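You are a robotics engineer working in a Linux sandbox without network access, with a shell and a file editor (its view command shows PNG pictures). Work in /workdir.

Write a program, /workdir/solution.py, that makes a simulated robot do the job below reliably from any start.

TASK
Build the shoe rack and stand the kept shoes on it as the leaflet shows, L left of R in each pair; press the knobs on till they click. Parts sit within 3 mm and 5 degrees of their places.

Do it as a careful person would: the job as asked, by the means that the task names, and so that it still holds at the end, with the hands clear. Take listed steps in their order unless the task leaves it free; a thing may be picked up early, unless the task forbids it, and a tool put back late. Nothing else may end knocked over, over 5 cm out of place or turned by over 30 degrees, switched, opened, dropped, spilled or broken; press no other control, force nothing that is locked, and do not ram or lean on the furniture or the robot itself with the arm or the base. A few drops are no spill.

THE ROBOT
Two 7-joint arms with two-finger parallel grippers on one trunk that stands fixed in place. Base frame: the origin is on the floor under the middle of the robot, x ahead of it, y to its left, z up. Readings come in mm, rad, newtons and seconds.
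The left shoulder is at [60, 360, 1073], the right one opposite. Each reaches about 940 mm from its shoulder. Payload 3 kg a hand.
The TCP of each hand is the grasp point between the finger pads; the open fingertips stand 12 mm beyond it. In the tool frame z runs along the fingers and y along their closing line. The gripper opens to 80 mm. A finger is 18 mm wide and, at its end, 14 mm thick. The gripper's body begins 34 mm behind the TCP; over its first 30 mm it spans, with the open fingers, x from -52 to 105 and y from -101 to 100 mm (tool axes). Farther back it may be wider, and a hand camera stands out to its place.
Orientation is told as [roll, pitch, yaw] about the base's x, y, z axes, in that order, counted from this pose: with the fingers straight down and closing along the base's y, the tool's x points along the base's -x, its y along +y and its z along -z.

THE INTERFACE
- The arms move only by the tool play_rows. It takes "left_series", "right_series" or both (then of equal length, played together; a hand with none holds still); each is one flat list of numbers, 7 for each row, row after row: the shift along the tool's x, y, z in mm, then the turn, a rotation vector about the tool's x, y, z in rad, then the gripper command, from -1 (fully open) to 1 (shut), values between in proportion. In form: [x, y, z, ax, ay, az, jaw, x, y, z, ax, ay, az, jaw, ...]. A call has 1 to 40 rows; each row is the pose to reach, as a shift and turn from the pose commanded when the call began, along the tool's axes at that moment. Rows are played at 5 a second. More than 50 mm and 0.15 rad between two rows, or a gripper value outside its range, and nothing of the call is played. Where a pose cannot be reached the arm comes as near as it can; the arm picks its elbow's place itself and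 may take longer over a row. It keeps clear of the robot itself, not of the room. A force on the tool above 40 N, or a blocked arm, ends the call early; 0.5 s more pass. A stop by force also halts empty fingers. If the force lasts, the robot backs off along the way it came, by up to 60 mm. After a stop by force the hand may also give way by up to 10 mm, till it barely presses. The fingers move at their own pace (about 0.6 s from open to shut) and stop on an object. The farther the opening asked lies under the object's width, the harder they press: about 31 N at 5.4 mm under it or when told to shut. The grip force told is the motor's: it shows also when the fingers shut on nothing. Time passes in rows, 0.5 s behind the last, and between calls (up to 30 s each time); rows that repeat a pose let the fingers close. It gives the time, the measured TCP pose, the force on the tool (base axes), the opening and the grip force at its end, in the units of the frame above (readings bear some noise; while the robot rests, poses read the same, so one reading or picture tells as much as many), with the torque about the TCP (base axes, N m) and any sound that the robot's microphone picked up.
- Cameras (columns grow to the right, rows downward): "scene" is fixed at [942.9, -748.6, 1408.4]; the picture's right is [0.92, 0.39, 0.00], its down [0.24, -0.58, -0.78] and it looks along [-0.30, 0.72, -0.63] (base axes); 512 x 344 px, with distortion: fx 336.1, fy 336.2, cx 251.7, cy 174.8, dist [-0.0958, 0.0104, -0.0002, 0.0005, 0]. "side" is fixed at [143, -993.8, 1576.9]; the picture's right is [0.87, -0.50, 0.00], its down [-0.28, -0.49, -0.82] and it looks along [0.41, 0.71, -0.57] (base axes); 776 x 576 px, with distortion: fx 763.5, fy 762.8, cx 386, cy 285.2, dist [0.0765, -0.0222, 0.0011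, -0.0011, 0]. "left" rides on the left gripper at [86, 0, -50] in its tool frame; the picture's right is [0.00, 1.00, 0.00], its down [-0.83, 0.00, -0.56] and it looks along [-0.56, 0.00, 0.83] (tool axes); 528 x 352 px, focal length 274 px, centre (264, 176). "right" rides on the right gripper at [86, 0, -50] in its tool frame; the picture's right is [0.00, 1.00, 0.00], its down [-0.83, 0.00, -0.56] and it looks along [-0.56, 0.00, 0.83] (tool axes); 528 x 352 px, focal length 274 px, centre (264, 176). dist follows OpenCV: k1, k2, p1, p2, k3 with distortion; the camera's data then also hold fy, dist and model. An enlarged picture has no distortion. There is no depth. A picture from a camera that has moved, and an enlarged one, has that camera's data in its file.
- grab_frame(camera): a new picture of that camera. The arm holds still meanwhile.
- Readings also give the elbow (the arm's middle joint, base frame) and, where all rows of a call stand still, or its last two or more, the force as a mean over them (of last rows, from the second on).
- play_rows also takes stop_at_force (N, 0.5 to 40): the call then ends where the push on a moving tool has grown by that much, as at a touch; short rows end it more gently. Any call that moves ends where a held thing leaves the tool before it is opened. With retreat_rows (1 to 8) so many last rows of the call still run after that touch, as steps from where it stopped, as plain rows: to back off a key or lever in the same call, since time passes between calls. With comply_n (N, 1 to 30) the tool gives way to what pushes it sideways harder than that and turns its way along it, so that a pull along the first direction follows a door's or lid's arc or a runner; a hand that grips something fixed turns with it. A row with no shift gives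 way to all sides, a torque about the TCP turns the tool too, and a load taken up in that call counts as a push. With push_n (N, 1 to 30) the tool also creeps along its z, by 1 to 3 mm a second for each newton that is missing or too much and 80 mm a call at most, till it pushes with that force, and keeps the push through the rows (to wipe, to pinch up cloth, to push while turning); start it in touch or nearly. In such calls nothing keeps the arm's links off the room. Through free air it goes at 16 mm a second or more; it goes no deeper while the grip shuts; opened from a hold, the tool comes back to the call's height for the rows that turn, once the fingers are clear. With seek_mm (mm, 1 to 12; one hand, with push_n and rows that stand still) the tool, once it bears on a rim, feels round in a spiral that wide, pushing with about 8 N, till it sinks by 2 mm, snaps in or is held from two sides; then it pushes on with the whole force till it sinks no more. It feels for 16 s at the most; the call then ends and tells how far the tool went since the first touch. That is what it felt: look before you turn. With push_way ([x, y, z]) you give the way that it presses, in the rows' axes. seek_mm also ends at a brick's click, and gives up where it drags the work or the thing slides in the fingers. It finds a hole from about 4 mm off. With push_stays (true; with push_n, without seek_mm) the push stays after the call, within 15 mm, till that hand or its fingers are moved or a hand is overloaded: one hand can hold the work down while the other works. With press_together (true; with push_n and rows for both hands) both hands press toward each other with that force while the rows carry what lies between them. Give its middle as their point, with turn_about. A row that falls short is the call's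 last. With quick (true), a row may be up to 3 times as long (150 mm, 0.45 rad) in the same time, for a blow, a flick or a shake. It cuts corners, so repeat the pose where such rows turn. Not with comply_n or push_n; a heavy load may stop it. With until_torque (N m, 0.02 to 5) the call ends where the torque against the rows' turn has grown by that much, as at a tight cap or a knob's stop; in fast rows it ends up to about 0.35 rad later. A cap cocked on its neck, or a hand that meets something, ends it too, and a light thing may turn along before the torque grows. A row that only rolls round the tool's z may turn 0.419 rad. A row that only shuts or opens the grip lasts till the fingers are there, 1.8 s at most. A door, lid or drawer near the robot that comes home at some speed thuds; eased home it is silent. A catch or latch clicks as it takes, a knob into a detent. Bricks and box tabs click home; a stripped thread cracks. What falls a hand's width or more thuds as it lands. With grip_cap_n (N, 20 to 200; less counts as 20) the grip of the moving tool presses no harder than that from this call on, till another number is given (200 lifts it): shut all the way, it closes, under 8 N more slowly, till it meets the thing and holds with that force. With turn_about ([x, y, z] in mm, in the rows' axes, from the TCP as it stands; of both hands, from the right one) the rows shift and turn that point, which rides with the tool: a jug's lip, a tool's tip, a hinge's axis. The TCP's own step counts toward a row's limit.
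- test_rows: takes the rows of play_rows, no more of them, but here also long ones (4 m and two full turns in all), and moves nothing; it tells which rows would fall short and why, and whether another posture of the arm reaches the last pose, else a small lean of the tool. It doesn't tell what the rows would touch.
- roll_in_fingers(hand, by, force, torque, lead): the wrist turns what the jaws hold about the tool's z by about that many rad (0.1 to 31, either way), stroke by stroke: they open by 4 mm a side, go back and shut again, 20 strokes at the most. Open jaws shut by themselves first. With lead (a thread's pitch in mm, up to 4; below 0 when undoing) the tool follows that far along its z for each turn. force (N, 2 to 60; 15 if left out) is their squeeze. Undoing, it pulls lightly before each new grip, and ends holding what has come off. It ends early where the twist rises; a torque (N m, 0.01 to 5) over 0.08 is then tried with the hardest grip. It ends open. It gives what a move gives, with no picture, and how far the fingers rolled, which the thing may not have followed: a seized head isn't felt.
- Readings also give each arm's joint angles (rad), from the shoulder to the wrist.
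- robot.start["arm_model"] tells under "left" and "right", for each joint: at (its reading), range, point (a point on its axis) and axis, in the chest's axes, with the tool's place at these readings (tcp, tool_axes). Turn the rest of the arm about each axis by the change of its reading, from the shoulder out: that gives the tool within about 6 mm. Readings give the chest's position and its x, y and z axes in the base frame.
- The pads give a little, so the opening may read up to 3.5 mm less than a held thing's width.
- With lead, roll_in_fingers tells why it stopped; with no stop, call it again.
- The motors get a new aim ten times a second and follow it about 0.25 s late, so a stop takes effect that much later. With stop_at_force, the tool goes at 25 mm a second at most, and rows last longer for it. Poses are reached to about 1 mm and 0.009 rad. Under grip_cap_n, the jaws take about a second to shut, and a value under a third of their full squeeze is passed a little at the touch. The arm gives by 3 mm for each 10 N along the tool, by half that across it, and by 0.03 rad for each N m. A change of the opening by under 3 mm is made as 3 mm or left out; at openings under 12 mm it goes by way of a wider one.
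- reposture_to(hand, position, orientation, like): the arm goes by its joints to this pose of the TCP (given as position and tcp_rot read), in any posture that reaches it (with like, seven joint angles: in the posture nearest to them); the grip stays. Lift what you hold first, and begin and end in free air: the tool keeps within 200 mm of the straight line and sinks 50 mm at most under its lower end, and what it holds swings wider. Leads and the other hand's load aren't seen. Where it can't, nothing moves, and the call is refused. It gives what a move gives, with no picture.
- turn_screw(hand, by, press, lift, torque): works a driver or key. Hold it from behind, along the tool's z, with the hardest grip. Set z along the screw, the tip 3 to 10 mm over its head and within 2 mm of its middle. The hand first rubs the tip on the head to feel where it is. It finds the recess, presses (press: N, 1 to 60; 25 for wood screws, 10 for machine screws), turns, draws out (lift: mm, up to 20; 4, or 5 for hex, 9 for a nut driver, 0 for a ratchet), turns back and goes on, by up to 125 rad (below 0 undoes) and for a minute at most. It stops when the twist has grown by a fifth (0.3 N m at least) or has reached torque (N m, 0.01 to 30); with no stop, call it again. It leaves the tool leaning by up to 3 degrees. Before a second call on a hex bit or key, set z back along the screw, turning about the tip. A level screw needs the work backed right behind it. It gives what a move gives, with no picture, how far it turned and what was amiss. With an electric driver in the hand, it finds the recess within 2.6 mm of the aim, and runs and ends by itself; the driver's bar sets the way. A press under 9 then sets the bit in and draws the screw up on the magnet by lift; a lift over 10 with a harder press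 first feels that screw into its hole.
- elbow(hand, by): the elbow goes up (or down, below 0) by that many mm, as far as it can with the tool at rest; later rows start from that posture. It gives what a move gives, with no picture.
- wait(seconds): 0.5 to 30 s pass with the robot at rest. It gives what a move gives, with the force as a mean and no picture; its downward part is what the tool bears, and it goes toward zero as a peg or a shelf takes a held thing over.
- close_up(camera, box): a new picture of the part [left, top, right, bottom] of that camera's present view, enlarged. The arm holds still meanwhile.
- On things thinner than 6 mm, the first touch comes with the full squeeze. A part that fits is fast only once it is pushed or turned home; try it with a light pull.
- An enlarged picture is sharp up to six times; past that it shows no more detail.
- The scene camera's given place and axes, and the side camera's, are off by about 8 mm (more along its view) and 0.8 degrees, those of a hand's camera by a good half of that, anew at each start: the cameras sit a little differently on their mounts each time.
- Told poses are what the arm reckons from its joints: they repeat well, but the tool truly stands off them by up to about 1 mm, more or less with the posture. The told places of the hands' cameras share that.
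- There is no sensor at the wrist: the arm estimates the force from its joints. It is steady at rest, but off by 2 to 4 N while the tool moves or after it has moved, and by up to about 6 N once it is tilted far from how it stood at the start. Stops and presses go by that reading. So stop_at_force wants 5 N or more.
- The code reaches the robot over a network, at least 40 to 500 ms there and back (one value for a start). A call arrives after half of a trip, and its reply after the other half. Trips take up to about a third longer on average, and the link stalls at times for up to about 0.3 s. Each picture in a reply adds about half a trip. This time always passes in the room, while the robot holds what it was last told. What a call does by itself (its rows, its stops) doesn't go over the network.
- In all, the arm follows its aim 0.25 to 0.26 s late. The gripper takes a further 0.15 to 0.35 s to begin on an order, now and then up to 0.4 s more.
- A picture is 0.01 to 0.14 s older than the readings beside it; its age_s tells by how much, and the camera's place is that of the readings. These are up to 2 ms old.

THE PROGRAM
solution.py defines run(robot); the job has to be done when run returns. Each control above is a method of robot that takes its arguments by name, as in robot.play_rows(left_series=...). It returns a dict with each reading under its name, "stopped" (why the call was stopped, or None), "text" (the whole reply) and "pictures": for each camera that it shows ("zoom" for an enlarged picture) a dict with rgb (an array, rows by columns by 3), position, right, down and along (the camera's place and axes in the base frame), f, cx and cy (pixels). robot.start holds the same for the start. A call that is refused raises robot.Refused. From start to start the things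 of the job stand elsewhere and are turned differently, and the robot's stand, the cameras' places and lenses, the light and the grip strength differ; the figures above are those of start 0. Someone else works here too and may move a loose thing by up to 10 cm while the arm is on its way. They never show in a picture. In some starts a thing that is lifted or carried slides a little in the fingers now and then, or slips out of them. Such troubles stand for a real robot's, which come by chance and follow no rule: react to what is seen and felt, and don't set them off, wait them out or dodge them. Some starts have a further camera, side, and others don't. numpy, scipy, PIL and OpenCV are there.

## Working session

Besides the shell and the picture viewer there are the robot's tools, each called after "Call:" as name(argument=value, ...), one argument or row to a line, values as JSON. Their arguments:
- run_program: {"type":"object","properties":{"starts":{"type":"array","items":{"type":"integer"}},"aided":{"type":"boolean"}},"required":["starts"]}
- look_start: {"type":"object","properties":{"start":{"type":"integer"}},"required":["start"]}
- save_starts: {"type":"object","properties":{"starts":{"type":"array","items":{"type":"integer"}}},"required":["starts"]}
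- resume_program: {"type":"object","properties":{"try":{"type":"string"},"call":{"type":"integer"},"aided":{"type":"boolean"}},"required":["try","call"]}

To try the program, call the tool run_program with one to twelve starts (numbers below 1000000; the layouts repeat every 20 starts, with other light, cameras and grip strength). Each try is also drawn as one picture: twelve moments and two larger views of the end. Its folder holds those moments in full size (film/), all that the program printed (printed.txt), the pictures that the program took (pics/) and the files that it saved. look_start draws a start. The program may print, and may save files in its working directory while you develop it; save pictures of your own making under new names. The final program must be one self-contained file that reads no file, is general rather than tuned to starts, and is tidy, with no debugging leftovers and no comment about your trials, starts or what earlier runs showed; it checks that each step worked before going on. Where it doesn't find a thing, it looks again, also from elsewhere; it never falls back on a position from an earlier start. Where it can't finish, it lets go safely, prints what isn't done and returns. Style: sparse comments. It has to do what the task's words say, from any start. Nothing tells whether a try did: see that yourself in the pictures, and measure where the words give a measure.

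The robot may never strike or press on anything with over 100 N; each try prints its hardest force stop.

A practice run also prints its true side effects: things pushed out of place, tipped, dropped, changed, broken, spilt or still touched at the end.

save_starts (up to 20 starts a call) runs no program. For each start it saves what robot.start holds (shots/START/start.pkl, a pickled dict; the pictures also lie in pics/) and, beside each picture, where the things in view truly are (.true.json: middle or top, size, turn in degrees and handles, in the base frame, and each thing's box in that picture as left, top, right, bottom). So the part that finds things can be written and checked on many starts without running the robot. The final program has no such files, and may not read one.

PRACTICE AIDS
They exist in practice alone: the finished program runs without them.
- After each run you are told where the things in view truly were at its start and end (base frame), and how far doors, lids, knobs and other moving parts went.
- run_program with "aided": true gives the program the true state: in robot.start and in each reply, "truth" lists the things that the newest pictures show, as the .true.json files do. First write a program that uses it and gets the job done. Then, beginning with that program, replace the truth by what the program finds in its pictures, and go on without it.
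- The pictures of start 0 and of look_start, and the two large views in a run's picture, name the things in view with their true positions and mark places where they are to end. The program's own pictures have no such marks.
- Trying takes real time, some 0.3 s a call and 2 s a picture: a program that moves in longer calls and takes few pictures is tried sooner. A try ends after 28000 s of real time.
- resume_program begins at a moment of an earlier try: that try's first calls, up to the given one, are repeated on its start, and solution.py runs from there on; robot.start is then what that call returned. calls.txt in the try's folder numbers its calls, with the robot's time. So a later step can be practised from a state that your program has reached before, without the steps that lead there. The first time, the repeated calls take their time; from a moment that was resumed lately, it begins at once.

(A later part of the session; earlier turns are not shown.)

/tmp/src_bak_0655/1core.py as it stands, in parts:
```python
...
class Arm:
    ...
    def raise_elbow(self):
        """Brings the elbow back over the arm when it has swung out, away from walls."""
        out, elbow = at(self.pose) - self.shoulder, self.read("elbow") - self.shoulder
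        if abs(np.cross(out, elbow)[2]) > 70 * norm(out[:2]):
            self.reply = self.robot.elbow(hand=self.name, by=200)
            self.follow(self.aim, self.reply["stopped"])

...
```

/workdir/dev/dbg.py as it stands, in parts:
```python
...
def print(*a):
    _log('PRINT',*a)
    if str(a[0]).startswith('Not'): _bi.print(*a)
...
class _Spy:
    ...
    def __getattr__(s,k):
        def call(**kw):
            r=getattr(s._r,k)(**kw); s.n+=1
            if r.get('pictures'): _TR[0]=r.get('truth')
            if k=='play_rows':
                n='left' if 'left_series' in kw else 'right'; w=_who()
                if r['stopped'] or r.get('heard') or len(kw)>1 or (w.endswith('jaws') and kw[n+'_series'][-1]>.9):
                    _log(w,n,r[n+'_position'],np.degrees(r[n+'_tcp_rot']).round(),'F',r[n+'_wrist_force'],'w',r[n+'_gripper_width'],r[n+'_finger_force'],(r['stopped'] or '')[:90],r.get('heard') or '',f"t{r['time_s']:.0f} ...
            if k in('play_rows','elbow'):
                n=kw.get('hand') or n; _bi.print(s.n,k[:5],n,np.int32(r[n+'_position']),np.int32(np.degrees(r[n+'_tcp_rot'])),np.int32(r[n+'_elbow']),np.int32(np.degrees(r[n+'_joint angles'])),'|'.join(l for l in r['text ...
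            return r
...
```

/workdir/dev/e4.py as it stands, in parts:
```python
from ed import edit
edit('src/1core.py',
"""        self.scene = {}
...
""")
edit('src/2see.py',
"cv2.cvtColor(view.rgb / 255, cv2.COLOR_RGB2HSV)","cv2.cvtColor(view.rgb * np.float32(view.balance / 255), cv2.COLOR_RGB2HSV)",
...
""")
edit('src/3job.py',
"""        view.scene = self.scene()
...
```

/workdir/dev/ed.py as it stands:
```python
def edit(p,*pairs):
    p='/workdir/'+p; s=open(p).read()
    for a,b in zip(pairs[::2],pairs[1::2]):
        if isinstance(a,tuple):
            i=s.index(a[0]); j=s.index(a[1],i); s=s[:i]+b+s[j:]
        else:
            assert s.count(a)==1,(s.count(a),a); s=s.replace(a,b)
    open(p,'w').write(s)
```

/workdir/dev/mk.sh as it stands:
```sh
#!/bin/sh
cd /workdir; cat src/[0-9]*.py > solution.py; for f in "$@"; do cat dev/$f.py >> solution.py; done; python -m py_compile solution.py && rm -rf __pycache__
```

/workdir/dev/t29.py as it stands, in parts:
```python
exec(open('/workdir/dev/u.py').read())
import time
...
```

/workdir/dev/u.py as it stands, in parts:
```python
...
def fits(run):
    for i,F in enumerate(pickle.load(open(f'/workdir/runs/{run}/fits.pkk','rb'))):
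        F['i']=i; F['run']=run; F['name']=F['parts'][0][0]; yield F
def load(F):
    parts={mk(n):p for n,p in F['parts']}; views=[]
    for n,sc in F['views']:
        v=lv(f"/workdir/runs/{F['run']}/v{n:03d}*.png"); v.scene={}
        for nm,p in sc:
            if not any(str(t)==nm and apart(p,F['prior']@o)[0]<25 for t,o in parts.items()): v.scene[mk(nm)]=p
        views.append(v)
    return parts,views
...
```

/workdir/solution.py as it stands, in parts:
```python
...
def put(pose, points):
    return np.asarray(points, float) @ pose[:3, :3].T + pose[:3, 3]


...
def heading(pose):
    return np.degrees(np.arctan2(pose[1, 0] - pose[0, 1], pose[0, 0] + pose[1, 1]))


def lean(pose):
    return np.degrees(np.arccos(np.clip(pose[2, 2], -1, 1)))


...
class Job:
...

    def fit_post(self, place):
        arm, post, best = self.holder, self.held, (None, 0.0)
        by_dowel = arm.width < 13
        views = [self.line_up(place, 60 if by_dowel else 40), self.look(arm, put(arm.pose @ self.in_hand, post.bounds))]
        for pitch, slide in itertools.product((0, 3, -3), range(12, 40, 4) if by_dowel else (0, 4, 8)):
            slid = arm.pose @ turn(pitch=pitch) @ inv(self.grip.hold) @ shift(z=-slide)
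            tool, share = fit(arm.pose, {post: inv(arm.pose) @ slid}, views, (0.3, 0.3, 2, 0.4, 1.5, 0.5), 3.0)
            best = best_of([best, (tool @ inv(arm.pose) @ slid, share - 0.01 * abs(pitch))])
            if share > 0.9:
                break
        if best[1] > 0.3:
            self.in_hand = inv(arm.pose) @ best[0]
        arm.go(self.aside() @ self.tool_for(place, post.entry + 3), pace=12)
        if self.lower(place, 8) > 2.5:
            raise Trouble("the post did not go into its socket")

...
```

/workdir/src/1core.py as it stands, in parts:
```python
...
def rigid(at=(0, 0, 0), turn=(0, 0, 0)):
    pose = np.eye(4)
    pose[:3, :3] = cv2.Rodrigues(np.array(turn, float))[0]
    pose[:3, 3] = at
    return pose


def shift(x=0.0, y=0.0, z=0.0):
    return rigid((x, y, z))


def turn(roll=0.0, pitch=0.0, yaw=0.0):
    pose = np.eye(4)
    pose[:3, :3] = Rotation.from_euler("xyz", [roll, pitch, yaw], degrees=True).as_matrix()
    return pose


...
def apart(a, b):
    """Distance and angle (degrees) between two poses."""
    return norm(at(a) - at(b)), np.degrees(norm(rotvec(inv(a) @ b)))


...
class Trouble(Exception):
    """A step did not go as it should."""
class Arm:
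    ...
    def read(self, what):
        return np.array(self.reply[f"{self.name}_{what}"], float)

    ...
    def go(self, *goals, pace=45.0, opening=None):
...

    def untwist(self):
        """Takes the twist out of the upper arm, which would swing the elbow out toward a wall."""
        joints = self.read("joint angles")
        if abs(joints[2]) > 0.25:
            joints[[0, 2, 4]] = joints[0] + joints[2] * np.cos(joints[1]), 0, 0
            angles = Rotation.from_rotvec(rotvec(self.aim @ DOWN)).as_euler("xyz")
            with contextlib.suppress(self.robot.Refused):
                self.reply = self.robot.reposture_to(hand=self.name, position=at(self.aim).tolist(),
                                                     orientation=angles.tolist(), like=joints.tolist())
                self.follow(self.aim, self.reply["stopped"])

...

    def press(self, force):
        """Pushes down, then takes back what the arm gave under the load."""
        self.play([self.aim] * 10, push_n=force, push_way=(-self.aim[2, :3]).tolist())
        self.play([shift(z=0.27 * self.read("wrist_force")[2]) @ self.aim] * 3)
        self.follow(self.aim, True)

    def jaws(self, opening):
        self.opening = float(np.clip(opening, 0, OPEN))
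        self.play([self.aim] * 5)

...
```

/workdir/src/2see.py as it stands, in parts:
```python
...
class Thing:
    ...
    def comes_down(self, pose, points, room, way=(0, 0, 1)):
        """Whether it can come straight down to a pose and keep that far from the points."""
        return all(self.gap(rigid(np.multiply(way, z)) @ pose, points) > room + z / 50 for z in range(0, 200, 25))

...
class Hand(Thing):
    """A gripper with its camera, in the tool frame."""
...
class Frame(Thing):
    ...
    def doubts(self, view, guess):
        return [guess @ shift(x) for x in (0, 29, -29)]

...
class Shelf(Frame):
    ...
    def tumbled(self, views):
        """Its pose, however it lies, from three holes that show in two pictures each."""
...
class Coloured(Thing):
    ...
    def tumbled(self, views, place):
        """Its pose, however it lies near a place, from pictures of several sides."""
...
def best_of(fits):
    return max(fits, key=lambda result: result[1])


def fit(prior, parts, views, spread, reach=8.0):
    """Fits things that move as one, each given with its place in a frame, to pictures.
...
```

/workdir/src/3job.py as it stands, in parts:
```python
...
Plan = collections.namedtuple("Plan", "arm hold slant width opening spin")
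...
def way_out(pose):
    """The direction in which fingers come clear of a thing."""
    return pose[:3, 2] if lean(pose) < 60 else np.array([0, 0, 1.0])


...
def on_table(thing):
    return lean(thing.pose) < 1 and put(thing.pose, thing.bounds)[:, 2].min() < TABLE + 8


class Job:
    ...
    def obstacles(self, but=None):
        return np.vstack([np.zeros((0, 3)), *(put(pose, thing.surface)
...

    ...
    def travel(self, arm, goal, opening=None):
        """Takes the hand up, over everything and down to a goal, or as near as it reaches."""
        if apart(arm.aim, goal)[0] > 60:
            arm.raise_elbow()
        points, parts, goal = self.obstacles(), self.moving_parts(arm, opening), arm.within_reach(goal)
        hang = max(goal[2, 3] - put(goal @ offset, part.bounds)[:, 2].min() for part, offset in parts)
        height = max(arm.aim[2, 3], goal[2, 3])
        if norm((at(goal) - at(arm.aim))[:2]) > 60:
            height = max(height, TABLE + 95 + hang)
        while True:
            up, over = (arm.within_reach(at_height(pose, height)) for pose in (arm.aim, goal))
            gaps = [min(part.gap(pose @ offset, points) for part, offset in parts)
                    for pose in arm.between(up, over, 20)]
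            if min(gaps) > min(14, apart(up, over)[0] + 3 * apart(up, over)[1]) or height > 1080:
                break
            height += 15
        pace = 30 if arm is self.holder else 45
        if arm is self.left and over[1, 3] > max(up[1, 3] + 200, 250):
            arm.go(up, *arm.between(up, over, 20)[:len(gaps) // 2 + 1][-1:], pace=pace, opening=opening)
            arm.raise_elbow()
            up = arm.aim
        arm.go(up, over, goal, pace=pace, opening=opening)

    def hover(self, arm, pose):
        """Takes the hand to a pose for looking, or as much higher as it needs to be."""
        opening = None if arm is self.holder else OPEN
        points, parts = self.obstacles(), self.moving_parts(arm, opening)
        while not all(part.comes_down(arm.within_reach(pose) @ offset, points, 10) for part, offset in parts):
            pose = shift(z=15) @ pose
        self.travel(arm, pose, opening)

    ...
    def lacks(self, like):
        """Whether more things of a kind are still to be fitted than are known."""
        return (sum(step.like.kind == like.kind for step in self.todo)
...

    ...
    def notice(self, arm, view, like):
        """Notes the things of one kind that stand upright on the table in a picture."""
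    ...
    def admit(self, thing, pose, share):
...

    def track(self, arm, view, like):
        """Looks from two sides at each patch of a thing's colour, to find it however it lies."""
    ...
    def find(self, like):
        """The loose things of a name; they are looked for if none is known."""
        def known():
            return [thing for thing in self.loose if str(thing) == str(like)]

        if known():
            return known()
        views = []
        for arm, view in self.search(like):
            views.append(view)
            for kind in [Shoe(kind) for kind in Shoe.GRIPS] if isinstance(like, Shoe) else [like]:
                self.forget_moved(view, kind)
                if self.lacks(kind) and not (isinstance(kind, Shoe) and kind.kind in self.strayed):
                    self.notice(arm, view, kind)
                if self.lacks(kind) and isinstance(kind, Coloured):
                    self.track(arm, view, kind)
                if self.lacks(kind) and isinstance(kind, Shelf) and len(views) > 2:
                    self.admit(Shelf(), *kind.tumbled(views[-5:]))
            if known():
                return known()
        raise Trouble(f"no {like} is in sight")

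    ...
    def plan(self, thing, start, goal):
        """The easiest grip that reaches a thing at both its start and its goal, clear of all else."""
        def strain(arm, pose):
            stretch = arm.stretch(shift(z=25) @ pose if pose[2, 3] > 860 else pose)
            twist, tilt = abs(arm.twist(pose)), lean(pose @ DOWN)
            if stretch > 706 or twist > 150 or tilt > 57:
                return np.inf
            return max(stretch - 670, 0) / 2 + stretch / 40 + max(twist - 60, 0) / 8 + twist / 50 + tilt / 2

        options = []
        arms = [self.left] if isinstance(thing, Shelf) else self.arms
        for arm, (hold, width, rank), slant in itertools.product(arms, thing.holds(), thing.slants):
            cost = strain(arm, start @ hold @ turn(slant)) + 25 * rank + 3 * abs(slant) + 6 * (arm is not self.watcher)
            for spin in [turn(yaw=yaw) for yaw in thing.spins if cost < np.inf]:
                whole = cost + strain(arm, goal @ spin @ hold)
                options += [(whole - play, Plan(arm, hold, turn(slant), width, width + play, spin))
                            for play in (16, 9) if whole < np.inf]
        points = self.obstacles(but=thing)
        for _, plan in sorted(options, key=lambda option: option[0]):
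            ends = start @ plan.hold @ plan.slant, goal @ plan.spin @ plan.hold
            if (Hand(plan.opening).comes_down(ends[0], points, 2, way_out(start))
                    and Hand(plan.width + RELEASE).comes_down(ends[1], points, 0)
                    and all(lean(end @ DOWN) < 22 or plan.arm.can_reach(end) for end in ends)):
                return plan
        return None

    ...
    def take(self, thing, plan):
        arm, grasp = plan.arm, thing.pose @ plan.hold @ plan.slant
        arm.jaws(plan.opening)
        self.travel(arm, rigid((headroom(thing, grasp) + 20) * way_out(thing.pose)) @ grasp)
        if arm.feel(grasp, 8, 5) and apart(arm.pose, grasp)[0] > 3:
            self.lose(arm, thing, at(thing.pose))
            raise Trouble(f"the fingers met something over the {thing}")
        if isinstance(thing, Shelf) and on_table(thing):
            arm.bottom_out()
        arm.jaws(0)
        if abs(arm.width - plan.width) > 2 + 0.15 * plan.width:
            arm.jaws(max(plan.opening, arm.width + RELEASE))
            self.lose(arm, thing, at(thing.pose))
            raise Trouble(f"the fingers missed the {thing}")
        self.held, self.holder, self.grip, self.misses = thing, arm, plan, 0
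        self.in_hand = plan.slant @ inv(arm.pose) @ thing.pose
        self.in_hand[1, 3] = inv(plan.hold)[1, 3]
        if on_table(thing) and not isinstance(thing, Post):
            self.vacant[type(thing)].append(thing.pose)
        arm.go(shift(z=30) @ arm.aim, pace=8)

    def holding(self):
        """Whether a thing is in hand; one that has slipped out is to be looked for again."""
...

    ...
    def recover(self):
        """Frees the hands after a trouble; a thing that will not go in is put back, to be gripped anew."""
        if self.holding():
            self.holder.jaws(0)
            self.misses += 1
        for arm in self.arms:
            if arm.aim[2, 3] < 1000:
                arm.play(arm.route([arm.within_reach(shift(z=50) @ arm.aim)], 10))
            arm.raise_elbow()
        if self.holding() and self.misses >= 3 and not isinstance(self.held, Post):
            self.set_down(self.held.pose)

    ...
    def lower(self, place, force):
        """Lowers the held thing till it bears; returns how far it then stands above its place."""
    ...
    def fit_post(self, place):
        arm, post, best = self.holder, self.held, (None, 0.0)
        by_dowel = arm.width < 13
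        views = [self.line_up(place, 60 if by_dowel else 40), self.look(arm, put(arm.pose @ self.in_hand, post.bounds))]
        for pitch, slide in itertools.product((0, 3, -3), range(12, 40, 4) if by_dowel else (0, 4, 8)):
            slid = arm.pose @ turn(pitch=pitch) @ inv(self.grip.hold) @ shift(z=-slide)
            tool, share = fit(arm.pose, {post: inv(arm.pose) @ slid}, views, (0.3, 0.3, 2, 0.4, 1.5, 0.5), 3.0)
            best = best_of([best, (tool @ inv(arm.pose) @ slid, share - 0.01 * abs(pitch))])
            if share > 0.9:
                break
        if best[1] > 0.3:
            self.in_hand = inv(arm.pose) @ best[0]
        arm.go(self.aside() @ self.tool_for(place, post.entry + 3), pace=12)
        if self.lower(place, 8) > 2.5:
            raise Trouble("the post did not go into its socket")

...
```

```bash
cd /workdir && python - <<'E'
import sys; sys.path.insert(0,'dev')
from ed import edit
edit('src/1core.py','''    def untwist(self):
        """Takes the twist out of the upper arm, which would swing the elbow out toward a wall."""
        joints = self.read("joint angles")
        if abs(joints[2]) > 0.25:
''','''    def untwist(self, pose):
        """A twisted upper arm swings the elbow out toward walls; this sets it straight, at a pose in free air."""
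        if abs(self.read("joint angles")[2]) > 0.25:
            self.go(pose)
            joints = self.read("joint angles")
''')
edit('src/3job.py','''        if apart(arm.aim, goal)[0] > 60:
            arm.raise_elbow()
''','',
('        pace = 30 if arm is self.holder else 45','    def hover('),'''        if arm is not self.holder and height > 990 and apart(up, over)[0] > 150:
            arm.untwist(up)
        arm.go(up, over, goal, pace=30 if arm is self.holder else 45, opening=opening)

''',
'''            arm.raise_elbow()
        if self.holding() and self.misses''','''        if self.holding() and self.misses''',
('                if self.lacks(kind) and not (isinstance(kind, Shoe)','            if known():\n                return known()\n        raise'),
'''                may_lean = isinstance(kind, Shoe) or (isinstance(kind, Shelf) and len(views) < 4)
                if self.lacks(kind) and isinstance(kind, Shelf) and len(views) > 2:
                    self.admit(Shelf(), *kind.tumbled(views[-5:]))
                if self.lacks(kind) and not (may_lean and kind.kind in self.strayed):
                    self.notice(arm, view, kind)
                if self.lacks(kind) and isinstance(kind, Coloured):
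                    self.track(arm, view, kind)
''',
'''                options += [(whole - play, Plan(arm, hold, turn(slant), width, width + play, spin))
                            for play in (16, 9) if whole < np.inf]
''','''                options += [(whole - play - room, room, Plan(arm, hold, turn(slant), width, width + play, spin))
                            for play, room in ((16, 10), (16, 2), (9, 2)) if whole < np.inf]
''',
'for _, plan in sorted(options','for _, room, plan in sorted(options',
'comes_down(ends[0], points, 2, way_out(start))','comes_down(ends[0], points, room, way_out(start))',
'''        arm.jaws(plan.opening)
        self.travel(arm, rigid((headroom''','''        if not Hand(plan.opening).comes_down(grasp, self.obstacles(but=thing), 0, way_out(thing.pose)):
            raise Trouble(f"the {thing} needs another grip where it is now")
        arm.jaws(plan.opening)
        self.travel(arm, rigid((headroom''',
('        for pitch, slide in itertools.product((0, 3, -3), range(12','            if share > 0.9:'),
'''        yaws, slides, spin = ((0, 30, -30), range(12, 40, 4), 8) if by_dowel else ([0], (0, 4, 8), 0.5)
        for pitch, yaw, slide in itertools.product((0, 3, -3), yaws, slides):
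            slid = arm.pose @ turn(pitch=pitch) @ inv(self.grip.hold) @ turn(yaw=yaw) @ shift(z=-slide)
            tool, share = fit(arm.pose, {post: inv(arm.pose) @ slid}, views, (0.3, 0.3, 2, 0.4, 1.5, spin), 3.0)
            best = best_of([best, (tool @ inv(arm.pose) @ slid, share - 0.01 * abs(pitch))])
''')
edit('src/2see.py','return [guess @ shift(x) for x in (0, 29, -29)]','return [guess @ shift(x, y) for x in (0, 29, -29) for y in (0, 13, -13, 26, -26)]')
E
sed -n 1,60p dev/fake.py | cut -c1-220; grep -c "w 9\.[0-9]" runs/0*/log.txt | grep -v ":0" | tr '\n' ' '
```

```text
"""offline stand-in: crude renderer + kinematics, only for catching logic errors"""
from u import *
import time
def layout(s):
    th={}
    for c in ['scene','side','left','right']:
        for t in json.load(open(f'/workdir/shots/{s}/pics/000_{c}.true.json'))['things']: th[(t['name'],tuple(t['centre']))]=t
    W=[];n={}
    for t in th.values():
        k=t['name'].split()[-1]; n[k]=n.get(k,0)+1
        if k=='block': continue
        o={'base':Base,'shelf':Shelf,'post':Post,'knob':Knob}.get(k,lambda:Shoe(t['name'][8:],3-2*n[k]))()
        o.pose=tpose(t,k in('base','shelf'))@shift(z=16*(k=='post')); W.append(o)
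    P=[o for o in W if o.kind=='post']
    if len(P)<4:
        P.sort(key=lambda o:o.pose[0,3]); o=Post(); o.pose=P[0].pose@shift(-75); W.append(o)
    return W
COL={'boot':(100,70,150),'strap shoe':(170,50,50),'trainer':(205,115,55),'knob':(65,115,75)}
def solids(o):
    wd=(235,180,125) if o.kind=='shelf' else (190,145,100)
    if isinstance(o,Frame):
        return [(box((x-12,x+12),(-134,134),(-18,-12.5)),wd) for x in(0,29,-29,58,-58)]+[(box((-74,74),(-134,134),(-22,-13)),(40,30,20))]+[(box((74*s,84*s),(-134,134),(-22,0)),wd) for s in(1,-1)]+[(box((-84,84),(134*s,16
    return list(zip(o.boxes,[wd,(215,215,215),(180,125,75)]))
V0=type('V0',(View,),{'__init__':View.__init__})
class Fake:
    class Refused(Exception): pass
    def __init__(s,st):
        s.start=pickle.load(open(f'/workdir/shots/{st}/start.pkl','rb')); s.W=layout(st); s.r={k:v for k,v in s.start.items() if k!='pictures'}; s.t=0
        s.P={n:Arm(s,n).pose for n in('left','right')}; s.w={n:79.9 for n in s.P}; s.h={}; s.calls=s.pics=0; s.hook=None
    def reply(s,**k):
        s.calls+=1
        for n,p in s.P.items():
            s.r[n+'_position']=at(p).round(1).tolist(); s.r[n+'_tcp_rot']=Rotation.from_matrix((p@DOWN)[:3,:3]).as_euler('xyz').round(3).tolist(); s.r[n+'_gripper_width']=s.w[n]
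        return {**s.r,'stopped':None,'text':'','time_s':s.t,**k}
    def wait(s,seconds): return s.reply()
    def elbow(s,**k): return s.reply()
    def test_rows(s,**k): return s.reply()
    def play_rows(s,left_series=None,right_series=None,**k):
        n='left' if left_series else 'right'; rows=np.reshape(left_series or right_series,(-1,7)); p0=s.P[n]; last=np.eye(4); assert len(rows)<=40
        for r in rows:
            d=rigid(r[:3],r[3:6]); a=apart(last,d); assert a[0]<=50 and a[1]<8.59,a; last=d; s.P[n]=p0@d; s.t+=.2
            st=Arm(s,n).stretch(s.P[n])
            if st>720: print('  !! stretch',round(st),sys._getframe(3).f_code.co_name); break
            w=40*(1-r[6])
            if n in s.h and w>s.w[n]:
                o=s.h.pop(n)[0]
                B=[b for b in s.W if b.kind=='base'][0].pose
                for l,pl in leaflet():
                    if l.kind==o.kind and apart(B@pl,o.pose)[0]<12: o.pose=at_height(level(o.pose),(B@pl)[2,3])
                if o.pose[2,3]<750: o.pose=at_height(level(o.pose),744)
                if s.hook: s.hook('release',o)
            if n not in s.h:
                if w<1 and s.w[n]>1:
                    for o in s.W:
                        q=put(inv(s.P[n])@o.pose,o.surface); q=q[(abs(q[:,0])<10)&(abs(q[:,1])<s.w[n]/2)&(q[:,2]>-5)&(q[:,2]<12)]
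                        if len(q): s.h[n]=(o,inv(s.P[n])@o.pose); w=min(o.grips,key=lambda g:norm(put(o.pose,g.place)-at(s.P[n]))).width
                s.w[n]=w
            if n in s.h: s.h[n][0].pose=s.P[n]@s.h[n][1]
            ob=[o for o in s.W if o is not s.h.get(n,[0])[0]]
            for o in ob:
runs/014_start1/log.txt:2 runs/014_start18/log.txt:2 runs/014_start6/log.txt:3 runs/015_start1/log.txt:3 runs/015_start14/log.txt:3 runs/015_start33/log.txt:2 runs/016_start1/log.txt:12 runs/016_start33/log.txt:10 runs/016_start34/log.txt:10 runs/016_start53/log.txt:12 runs/017_start1/log.txt:28 runs/017_start34/log.txt:28 runs/017_start54/log.txt:28 runs/018_start1/log.txt:3 runs/018_start34/log.txt:10 runs/019_start1/log.txt:3 runs/019_start13/log.txt:3 runs/019_start14/log.txt:3 runs/019_start18/log.txt:5 runs/019_start6/log.txt:1 runs/020_start14/log.txt:3 runs/020_start6/log.txt:3 runs/021_start40/log.txt:3 runs/021_start43/log.txt:3 runs/021_start44/log.txt:3 runs/021_start47/log.txt:3 runs/021_start51/log.txt:7 runs/021_start52/log.txt:3 runs/021_start55/log.txt:3 runs/021_start56/log.txt:3 runs/021_start58/log.txt:3 runs/021_start59/log.txt:3 runs/022_start49/log.txt:3 runs/022_start51/log.txt:1 runs/022_start61/log.txt:1 runs/022_start62/log.txt:3 runs/022_start65/log.txt:1 runs/022_start66/log.txt:1 runs/022_start68/log.txt:1 runs/022_start70/log.txt:1 runs/022_start73/log.txt:1 runs/022_start77/log.txt:1 runs/023_start60/log.txt:4 runs/023_start63/log.txt:1 runs/023_start64/log.txt:4 runs/023_start67/log.txt:1 runs/023_start72/log.txt:6 runs/023_start76/log.txt:11 runs/024_start72/log.txt:3 runs/024_start80/log.txt:3 runs/024_start81/log.txt:3 runs/024_start82/log.txt:3 runs/024_start83/log.txt:3 runs/024_start84/log.txt:4 runs/024_start85/log.txt:3 runs/024_start86/log.txt:42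 runs/024_start87/log.txt:3 runs/024_start89/log.txt:3 runs/024_start90/log.txt:6 runs/027_start87/log.txt:8 runs/028_start86/log.txt:5 runs/028_start90/log.txt:4 runs/028_start91/log.txt:3 runs/028_start93/log.txt:3 runs/028_start94/log.txt:3 runs/028_start95/log.txt:4 runs/028_start96/log.txt:3 runs/028_start97/log.txt:3 runs/028_start98/log.txt:3 runs/028_start99/log.txt:3 runs/030_start104/log.txt:3 runs/030_start108/log.txt:3 runs/030_start111/log.txt:24 
```

```bash
cd /workdir && sed -i 's/    def elbow(s,\*\*k)/    def reposture_to(s,**k)/' dev/fake.py && sed -i "s/if k in('play_rows','elbow')/if k in('play_rows','reposture_to')/" dev/dbg.py && grep -l seek_mm dev/*.py runs/*/solution.py | head; cat > dev/t30.py <<'E'
exec(open('/workdir/dev/u.py').read())
import time
for R in sorted(glob.glob('/workdir/runs/0[23]*/fits.pkk')):
  R=R.split('/')[-2]; first={}
  for F in fits(R):
    if 'fit_post' in F['who'] and F['name']=='post': first.setdefault(F['views'][0][0],F)
  for F in list(first.values())[:7]:
    parts,views=load(F); post,off=next(iter(parts.items()))
    if views[0].width>13 or len(views)<2: continue
    t=min([t for t in views[-1].truth if 'post' in t['name']],key=lambda t:-t['centre'][2])
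    hold=off@shift(z=12); P0=F['prior']; best=(None,0); n=0
    for pitch, yaw, slide in itertools.product((0, 3, -3), (0,30,-30), range(12,40,4)):
        slid=P0@turn(pitch=pitch)@hold@turn(yaw=yaw)@shift(z=-slide); n+=1
        tool,share=fit(P0,{post:inv(P0)@slid},views,(0.3,0.3,2,0.4,1.5,8),3.0)
        best=best_of([best,(tool@inv(P0)@slid,share-0.01*abs(pitch))])
        if share>0.9: break
    P=best[0]; print(R,F['i'],n,f"{(heading(P)-t['yaw']+45)%90-45:.1f} s{best[1]:.2f} {(put(P,[0,0,60.75])-t['centre'])} lean {lean(P):.1f}")
E
OMP_NUM_THREADS=1 python dev/t30.py; grep -c "did not go into" runs/02[1-9]*/log.txt runs/03*/log.txt | grep -v ":0"
```

```text
runs/007_start18/solution.py
022_start49 88 1 -0.6 s1.00 [0.8  0.15 0.69] lean 0.4
028_start95 116 2 -0.2 s0.91 [ 0.58 -0.14 -0.09] lean 0.1
030_start111 143 3 0.6 s0.91 [-0.32 -0.71  1.17] lean 0.2
030_start111 148 5 -0.4 s0.96 [-0.06 -1.25 -0.67] lean 0.4
030_start111 154 3 1.1 s0.90 [-0.58 -0.09  2.61] lean 0.8
030_start111 160 4 -0.0 s0.94 [-0.23 -0.76 -0.27] lean 0.2
030_start111 166 3 -0.2 s0.93 [-0.3  -1.33  0.12] lean 0.9
runs/021_start49/log.txt:8
runs/021_start52/log.txt:1
runs/021_start59/log.txt:1
runs/022_start65/log.txt:1
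runs/022_start77/log.txt:1
runs/024_start80/log.txt:6
runs/024_start89/log.txt:1
runs/030_start111/log.txt:8
```

```bash
cd /workdir && grep -n -B3 -A3 seek_mm runs/007_start18/solution.py | cut -c1-220 | tail -20; cut -c1-330 runs/007_start18/printed.txt | grep -i -A1 "seek\|felt\|spiral" | head -12; dev/lp 024_start80 0 400 | cut -c1-170 | head -40
```

```text
62-    R=ori(B['yaw']+90); L.go(X+[0,0,190],R); fine(L,X+[0,0,107+16+4],R,3); L.grab('p2'); L.zoom(X+[0,0,10],60,'p2z'); Rr.grab('p2r'); Rr.zoom(X+[0,0,10],70,'p2rz');Rr.zoom(L.p+[-20,0,50],190,'hand1')
63-    show(L,L.go(L.p+[0,0,-23],step=3,stop_at_force=8),'insert')
64-    if L.p[2]>885:
65:        show(L,L.go(hold=4,push_n=10,seek_mm=4),'seek')
66-    Rr.zoom(X+[0,0,10],70,'p3rz')
67-    show(L,L.go(jaw=J(40)),'open'); L.go(L.p+[0,0,80])
68-    k=np.array(K[3]['centre']); L.go([k[0],k[1],960],ori(0)); L.go([k[0]-40,k[1],850],ori(0,0)); fine(L,[k[0],k[1],790],ori(0),1); fine(L,[k[0],k[1],764],ori(0),2)
 57 lower-feel right [756.6, 42.0, 842.0] [-0. -7. 88.] F [-1.7, 1.5, 0.3] w 47.8 26.2 TOUCH t128
 73 lower-feel right [755.8, -23.3, 842.8] [0. 0. 88.] F [-1.1, 1.1, -0.5] w 47.6 26.7 TOUCH t170
 89 lower-feel right [755.0, -22.5, 841.7] [0. -7. 89.] F [-0.6, 1.6, -0.2] w 48.3 25.0 TOUCH t208
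 105 fit93 line_up-rack [41] s1.00 [-0.3 0.7 0.] [-0. -0. -0.] err [-0.3 0.6] z -0.2 yaw 0.4 tilt 0.0/0
 106 fit100 post [41, 42] s0.78 [0.1 0.1 -2.7] [0.6 3.2 -0.1] err [-0.8 -0.4] z 0.9 yaw -0.8 tilt 1.1/0
 108 lower-feel right [853.8, -139.2, 895.5] [1. -20. -2.] F [-1.0, 0.2, -0.6] w 17.2 28.8 TOUCH t257
 112 fit103 line_up-rack [43] s1.00 [0.2 -0.1 0.] [-0. -0. -0.] err [-0.1 0.5] z -0.2 yaw 0.3 tilt 0.0/0
 113 fit104 post [43, 44] s0.82 [0.1 0.3 2.1] [-0.1 -0.7 0.2] err [1.2 0.2] z -3.3 yaw -0.4 tilt 1.4/1
 115 lower-feel right [852.2, -139.9, 879.5] [-0. -20. -1.] F [1.1, 0.3, -0.5] w 17.2 28.5 t270
 131 fit120 line_up-rack [48] s1.00 [-1.2 -0.4 0.] [0. -0. 0.] err [-1. -0.8] z -0.2 yaw 0.4 tilt 0.0/0
 132 fit122 post [48, 49] s0.72 [0.1 -0.2 -1.6] [-0.1 -1.4 0.1] err [-0.8 -0.1] z -3.8 yaw -0.0 tilt 1.5/1
 134 lower-feel left [861.0, 153.2, 895.8] [0. -19. -2.] F [1.1, -0.8, 2.5] w 17.5 28.7 TOUCH t318
 135 lower-feel left [861.0, 153.1, 895.8] [0. -19. -1.] F [1.1, -0.8, 2.6] w 17.5 28.9 TOUCH t319
 140 fit130 line_up-rack [50] s1.00 [0.2 0.2 0.] [0. -0. -0.] err [-0.8 -0.6] z -0.2 yaw 0.4 tilt 0.0/0
 141 fit132 post [50, 51] s0.70 [0.1 -0. -1.] [-0.3 -0.9 0.2] err [0.1 -0.1] z -3.3 yaw -0.1 tilt 0.7/2
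 143 lower-feel left [860.7, 153.5, 895.7] [-0. -19. -1.] F [-1.1, -2.0, 1.0] w 17.5 28.7 TOUCH t333
 144 lower-feel left [861.2, 153.4, 895.6] [-0. -19. -1.] F [-1.0, -1.5, 0.9] w 17.5 29.4 TOUCH t335
 149 fit140 line_up-rack [52] s1.00 [-0. 0. 0.] [0. -0. -0.] err [-0.8 -0.5] z -0.2 yaw 0.4 tilt 0.0/0
 150 fit144 post [52, 53] s0.69 [0.1 -0.1 2.8] [-0.2 -2.6 0.2] err [0.3 -0.1] z -3.3 yaw -0.5 tilt 1.2/2
 152 lower-feel left [859.8, 152.9, 895.7] [-0. -20. -2.] F [1.6, -0.7, 1.8] w 17.5 28.5 TOUCH t350
 153 lower-feel left [860.5, 152.5, 895.6] [-0. -20. -2.] F [2.2, -0.5, 1.9] w 17.5 28.8 TOUCH t351
 157 fit150 line_up-rack [54] s1.00 [-0.1 -0.1 0.] [0. -0. -0.] err [-1. -0.7] z -0.2 yaw 0.4 tilt 0.0/0
 158 fit154 post [54, 55] s0.77 [0.1 -0.1 2.5] [-0.3 -1.7 0.2] err [0. -0.4] z -3.1 yaw -0.6 tilt 1.0/2
 160 lower-feel left [859.3, 154.4, 895.8] [-0. -21. -1.] F [0.1, -1.7, 2.1] w 17.5 28.9 TOUCH t364
 161 lower-feel left [858.3, 154.6, 895.4] [-0. -21. -1.] F [-0.3, -0.1, 2.4] w 17.5 29.1 TOUCH t365
 165 fit160 line_up-rack [56] s1.00 [0.2 0.1 0.] [0. -0. -0.] err [-0.8 -0.6] z -0.2 yaw 0.4 tilt 0.0/0
 166 fit164 post [56, 57] s0.74 [0.1 -0. 2.5] [-0.2 -1.5 0.3] err [0.4 -0.2] z -3.0 yaw -0.5 tilt 0.3/1
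 168 lower-feel left [861.3, 151.9, 895.3] [-1. -21. -1.] F [2.3, -2.2, 1.2] w 17.5 28.8 TOUCH t378
 169 lower-feel left [861.6, 152.0, 895.3] [-1. -21. -1.] F [1.0, -1.3, 1.7] w 17.5 29.2 TOUCH t380
 173 fit170 line_up-rack [58] s1.00 [-0.3 0. 0.] [0. -0. -0.] err [-1.1 -0.5] z -0.2 yaw 0.4 tilt 0.0/0
 174 fit174 post [58, 59] s0.78 [0.1 -0. 2.2] [-0.3 -0.5 0.3] err [0.2 -0.7] z -2.9 yaw -0.5 tilt 1.9/3
 176 lower-feel left [862.3, 154.9, 879.7] [-1. -22. -2.] F [0.5, -1.6, 3.9] w 17.5 29.1 t394
 191 fit187 line_up-rack [63] s1.00 [-0.6 1. 0.] [-0. -0. -0.] err [-1.4 -0.3] z -0.2 yaw 0.3 tilt 0.0/0
 192 fit188 post [63, 64] s0.89 [0. -0.3 -1.3] [-0.1 0.6 -0.] err [-1.6 -0.7] z 0.1 yaw -0.6 tilt 0.6/0
 194 lower-feel left [715.6, -136.5, 879.8] [-0. -21. -2.] F [-0.9, -1.0, 3.4] w 17.5 28.8 t436
 211 fit204 line_up-rack [68] s1.00 [0.1 0.3 0.] [0. 0. -0.] err [-0.9 -0.9] z -0.2 yaw 0.2 tilt 0.0/0
 212 fit205 post [68, 69] s0.93 [-0.1 -0.1 0.6] [-0.2 -0.3 -0.] err [-0.4 -0.7] z -1.4 yaw 0.4 tilt 0.0/0
 214 lower-feel left [725.3, 157.0, 879.9] [-0. 0. -92.] F [1.7, 1.5, 4.8] w 17.2 28.8 t482
 251 lower-feel left [709.7, 11.7, 902.1] [1. 0. -92.] F [0.9, -1.6, 5.4] w 9.9 29.2 t554
 272 fit231 line_up-rack [92] s0.95 [-0.7 1.1 -0.] [0. 0. -0.] err [-1. -0.8] z -0.3 yaw 0.3 tilt 0.0/0
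```

```bash
cd /workdir && python - <<'E'
import sys; sys.path.insert(0,'dev')
from ed import edit
edit('src/1core.py','''    def press(self, force):
''','''    def press(self, force, **options):
''','push_way=(-self.aim[2, :3]).tolist())','push_way=(-self.aim[2, :3]).tolist(), **options)')
edit('src/3job.py','''        if self.lower(place, 8) > 2.5:
            raise Trouble("the post did not''','''        if self.misses and self.lower(place, 8) > 2.5:
            arm.press(8, seek_mm=4)
        if self.lower(place, 8) > 2.5:
            raise Trouble("the post did not''')
E
cat > dev/x23.py <<'E'

_C=collections.Counter(); _R=[None]
def _rng(J):
    if _R[0] is None: _R[0]=np.random.default_rng(int(J.left.mount[0,3]*1000))
    return _R[0]
def _when(J,t):
    r=_rng(J)
    if not on_table(t): return None
    _C[str(t)]+=1; n=_C[str(t)]
    if isinstance(t,Shelf) and n<=1:
        y=r.uniform(240,345); return lambda p:p[1]<y
    if isinstance(t,Shoe) and t.kind!='boot' and n==1: return r.uniform(60,300)
_WHEN[0]=_when
_as=Job.aside
def _aside(J):
    a=_rng(J).uniform(0,6.28)
    return shift(2.2*np.cos(a),2.2*np.sin(a)) if isinstance(J.held,Post) and J.misses<3 else _as(J)
Job.aside=_aside
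E
grep -n -A12 "def lower" src/3job.py
```

```text
408:    def lower(self, place, force):
409-        """Lowers the held thing till it bears; returns how far it then stands above its place."""
410-        arm, seat = self.holder, self.tool_for(place)
411-        for _ in range(3):
412-            before = arm.pose[2, 3] - seat[2, 3]
413-            arm.feel(at_height(arm.aim, seat[2, 3] - 3), force)
414-            if "left the tool" in (arm.reply["stopped"] or "") or arm.width < 3:
415-                raise Trouble(f"the {self.held} slipped from the fingers")
416-            left = arm.pose[2, 3] - seat[2, 3]
417-            if not 2.5 < left < min(before, self.held.entry) - 1:
418-                break
419-        return left
420-
```

```bash
cd /workdir && python - <<'E'
import sys; sys.path.insert(0,'dev')
from ed import edit
edit('src/3job.py','''        if self.misses and self.lower(place, 8) > 2.5:
            arm.press(8, seek_mm=4)
        if self.lower(place, 8) > 2.5:
''','''        left = self.lower(place, 8)
        if left > 2.5 and self.misses:
            arm.press(8, seek_mm=4)
            left = self.lower(place, 8)
        if left > 2.5:
''')
E
OMP_NUM_THREADS=1 timeout 500 python dev/fake.py 3 2>&1 | grep -v "hand hits" | tail -5; dev/mk.sh dbg drop x23
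```

```text
layout 3 errors 1 1 1 1 1 1 0 0 1 0 0 1 0 1 1 323 calls 97 pics 55 s
```

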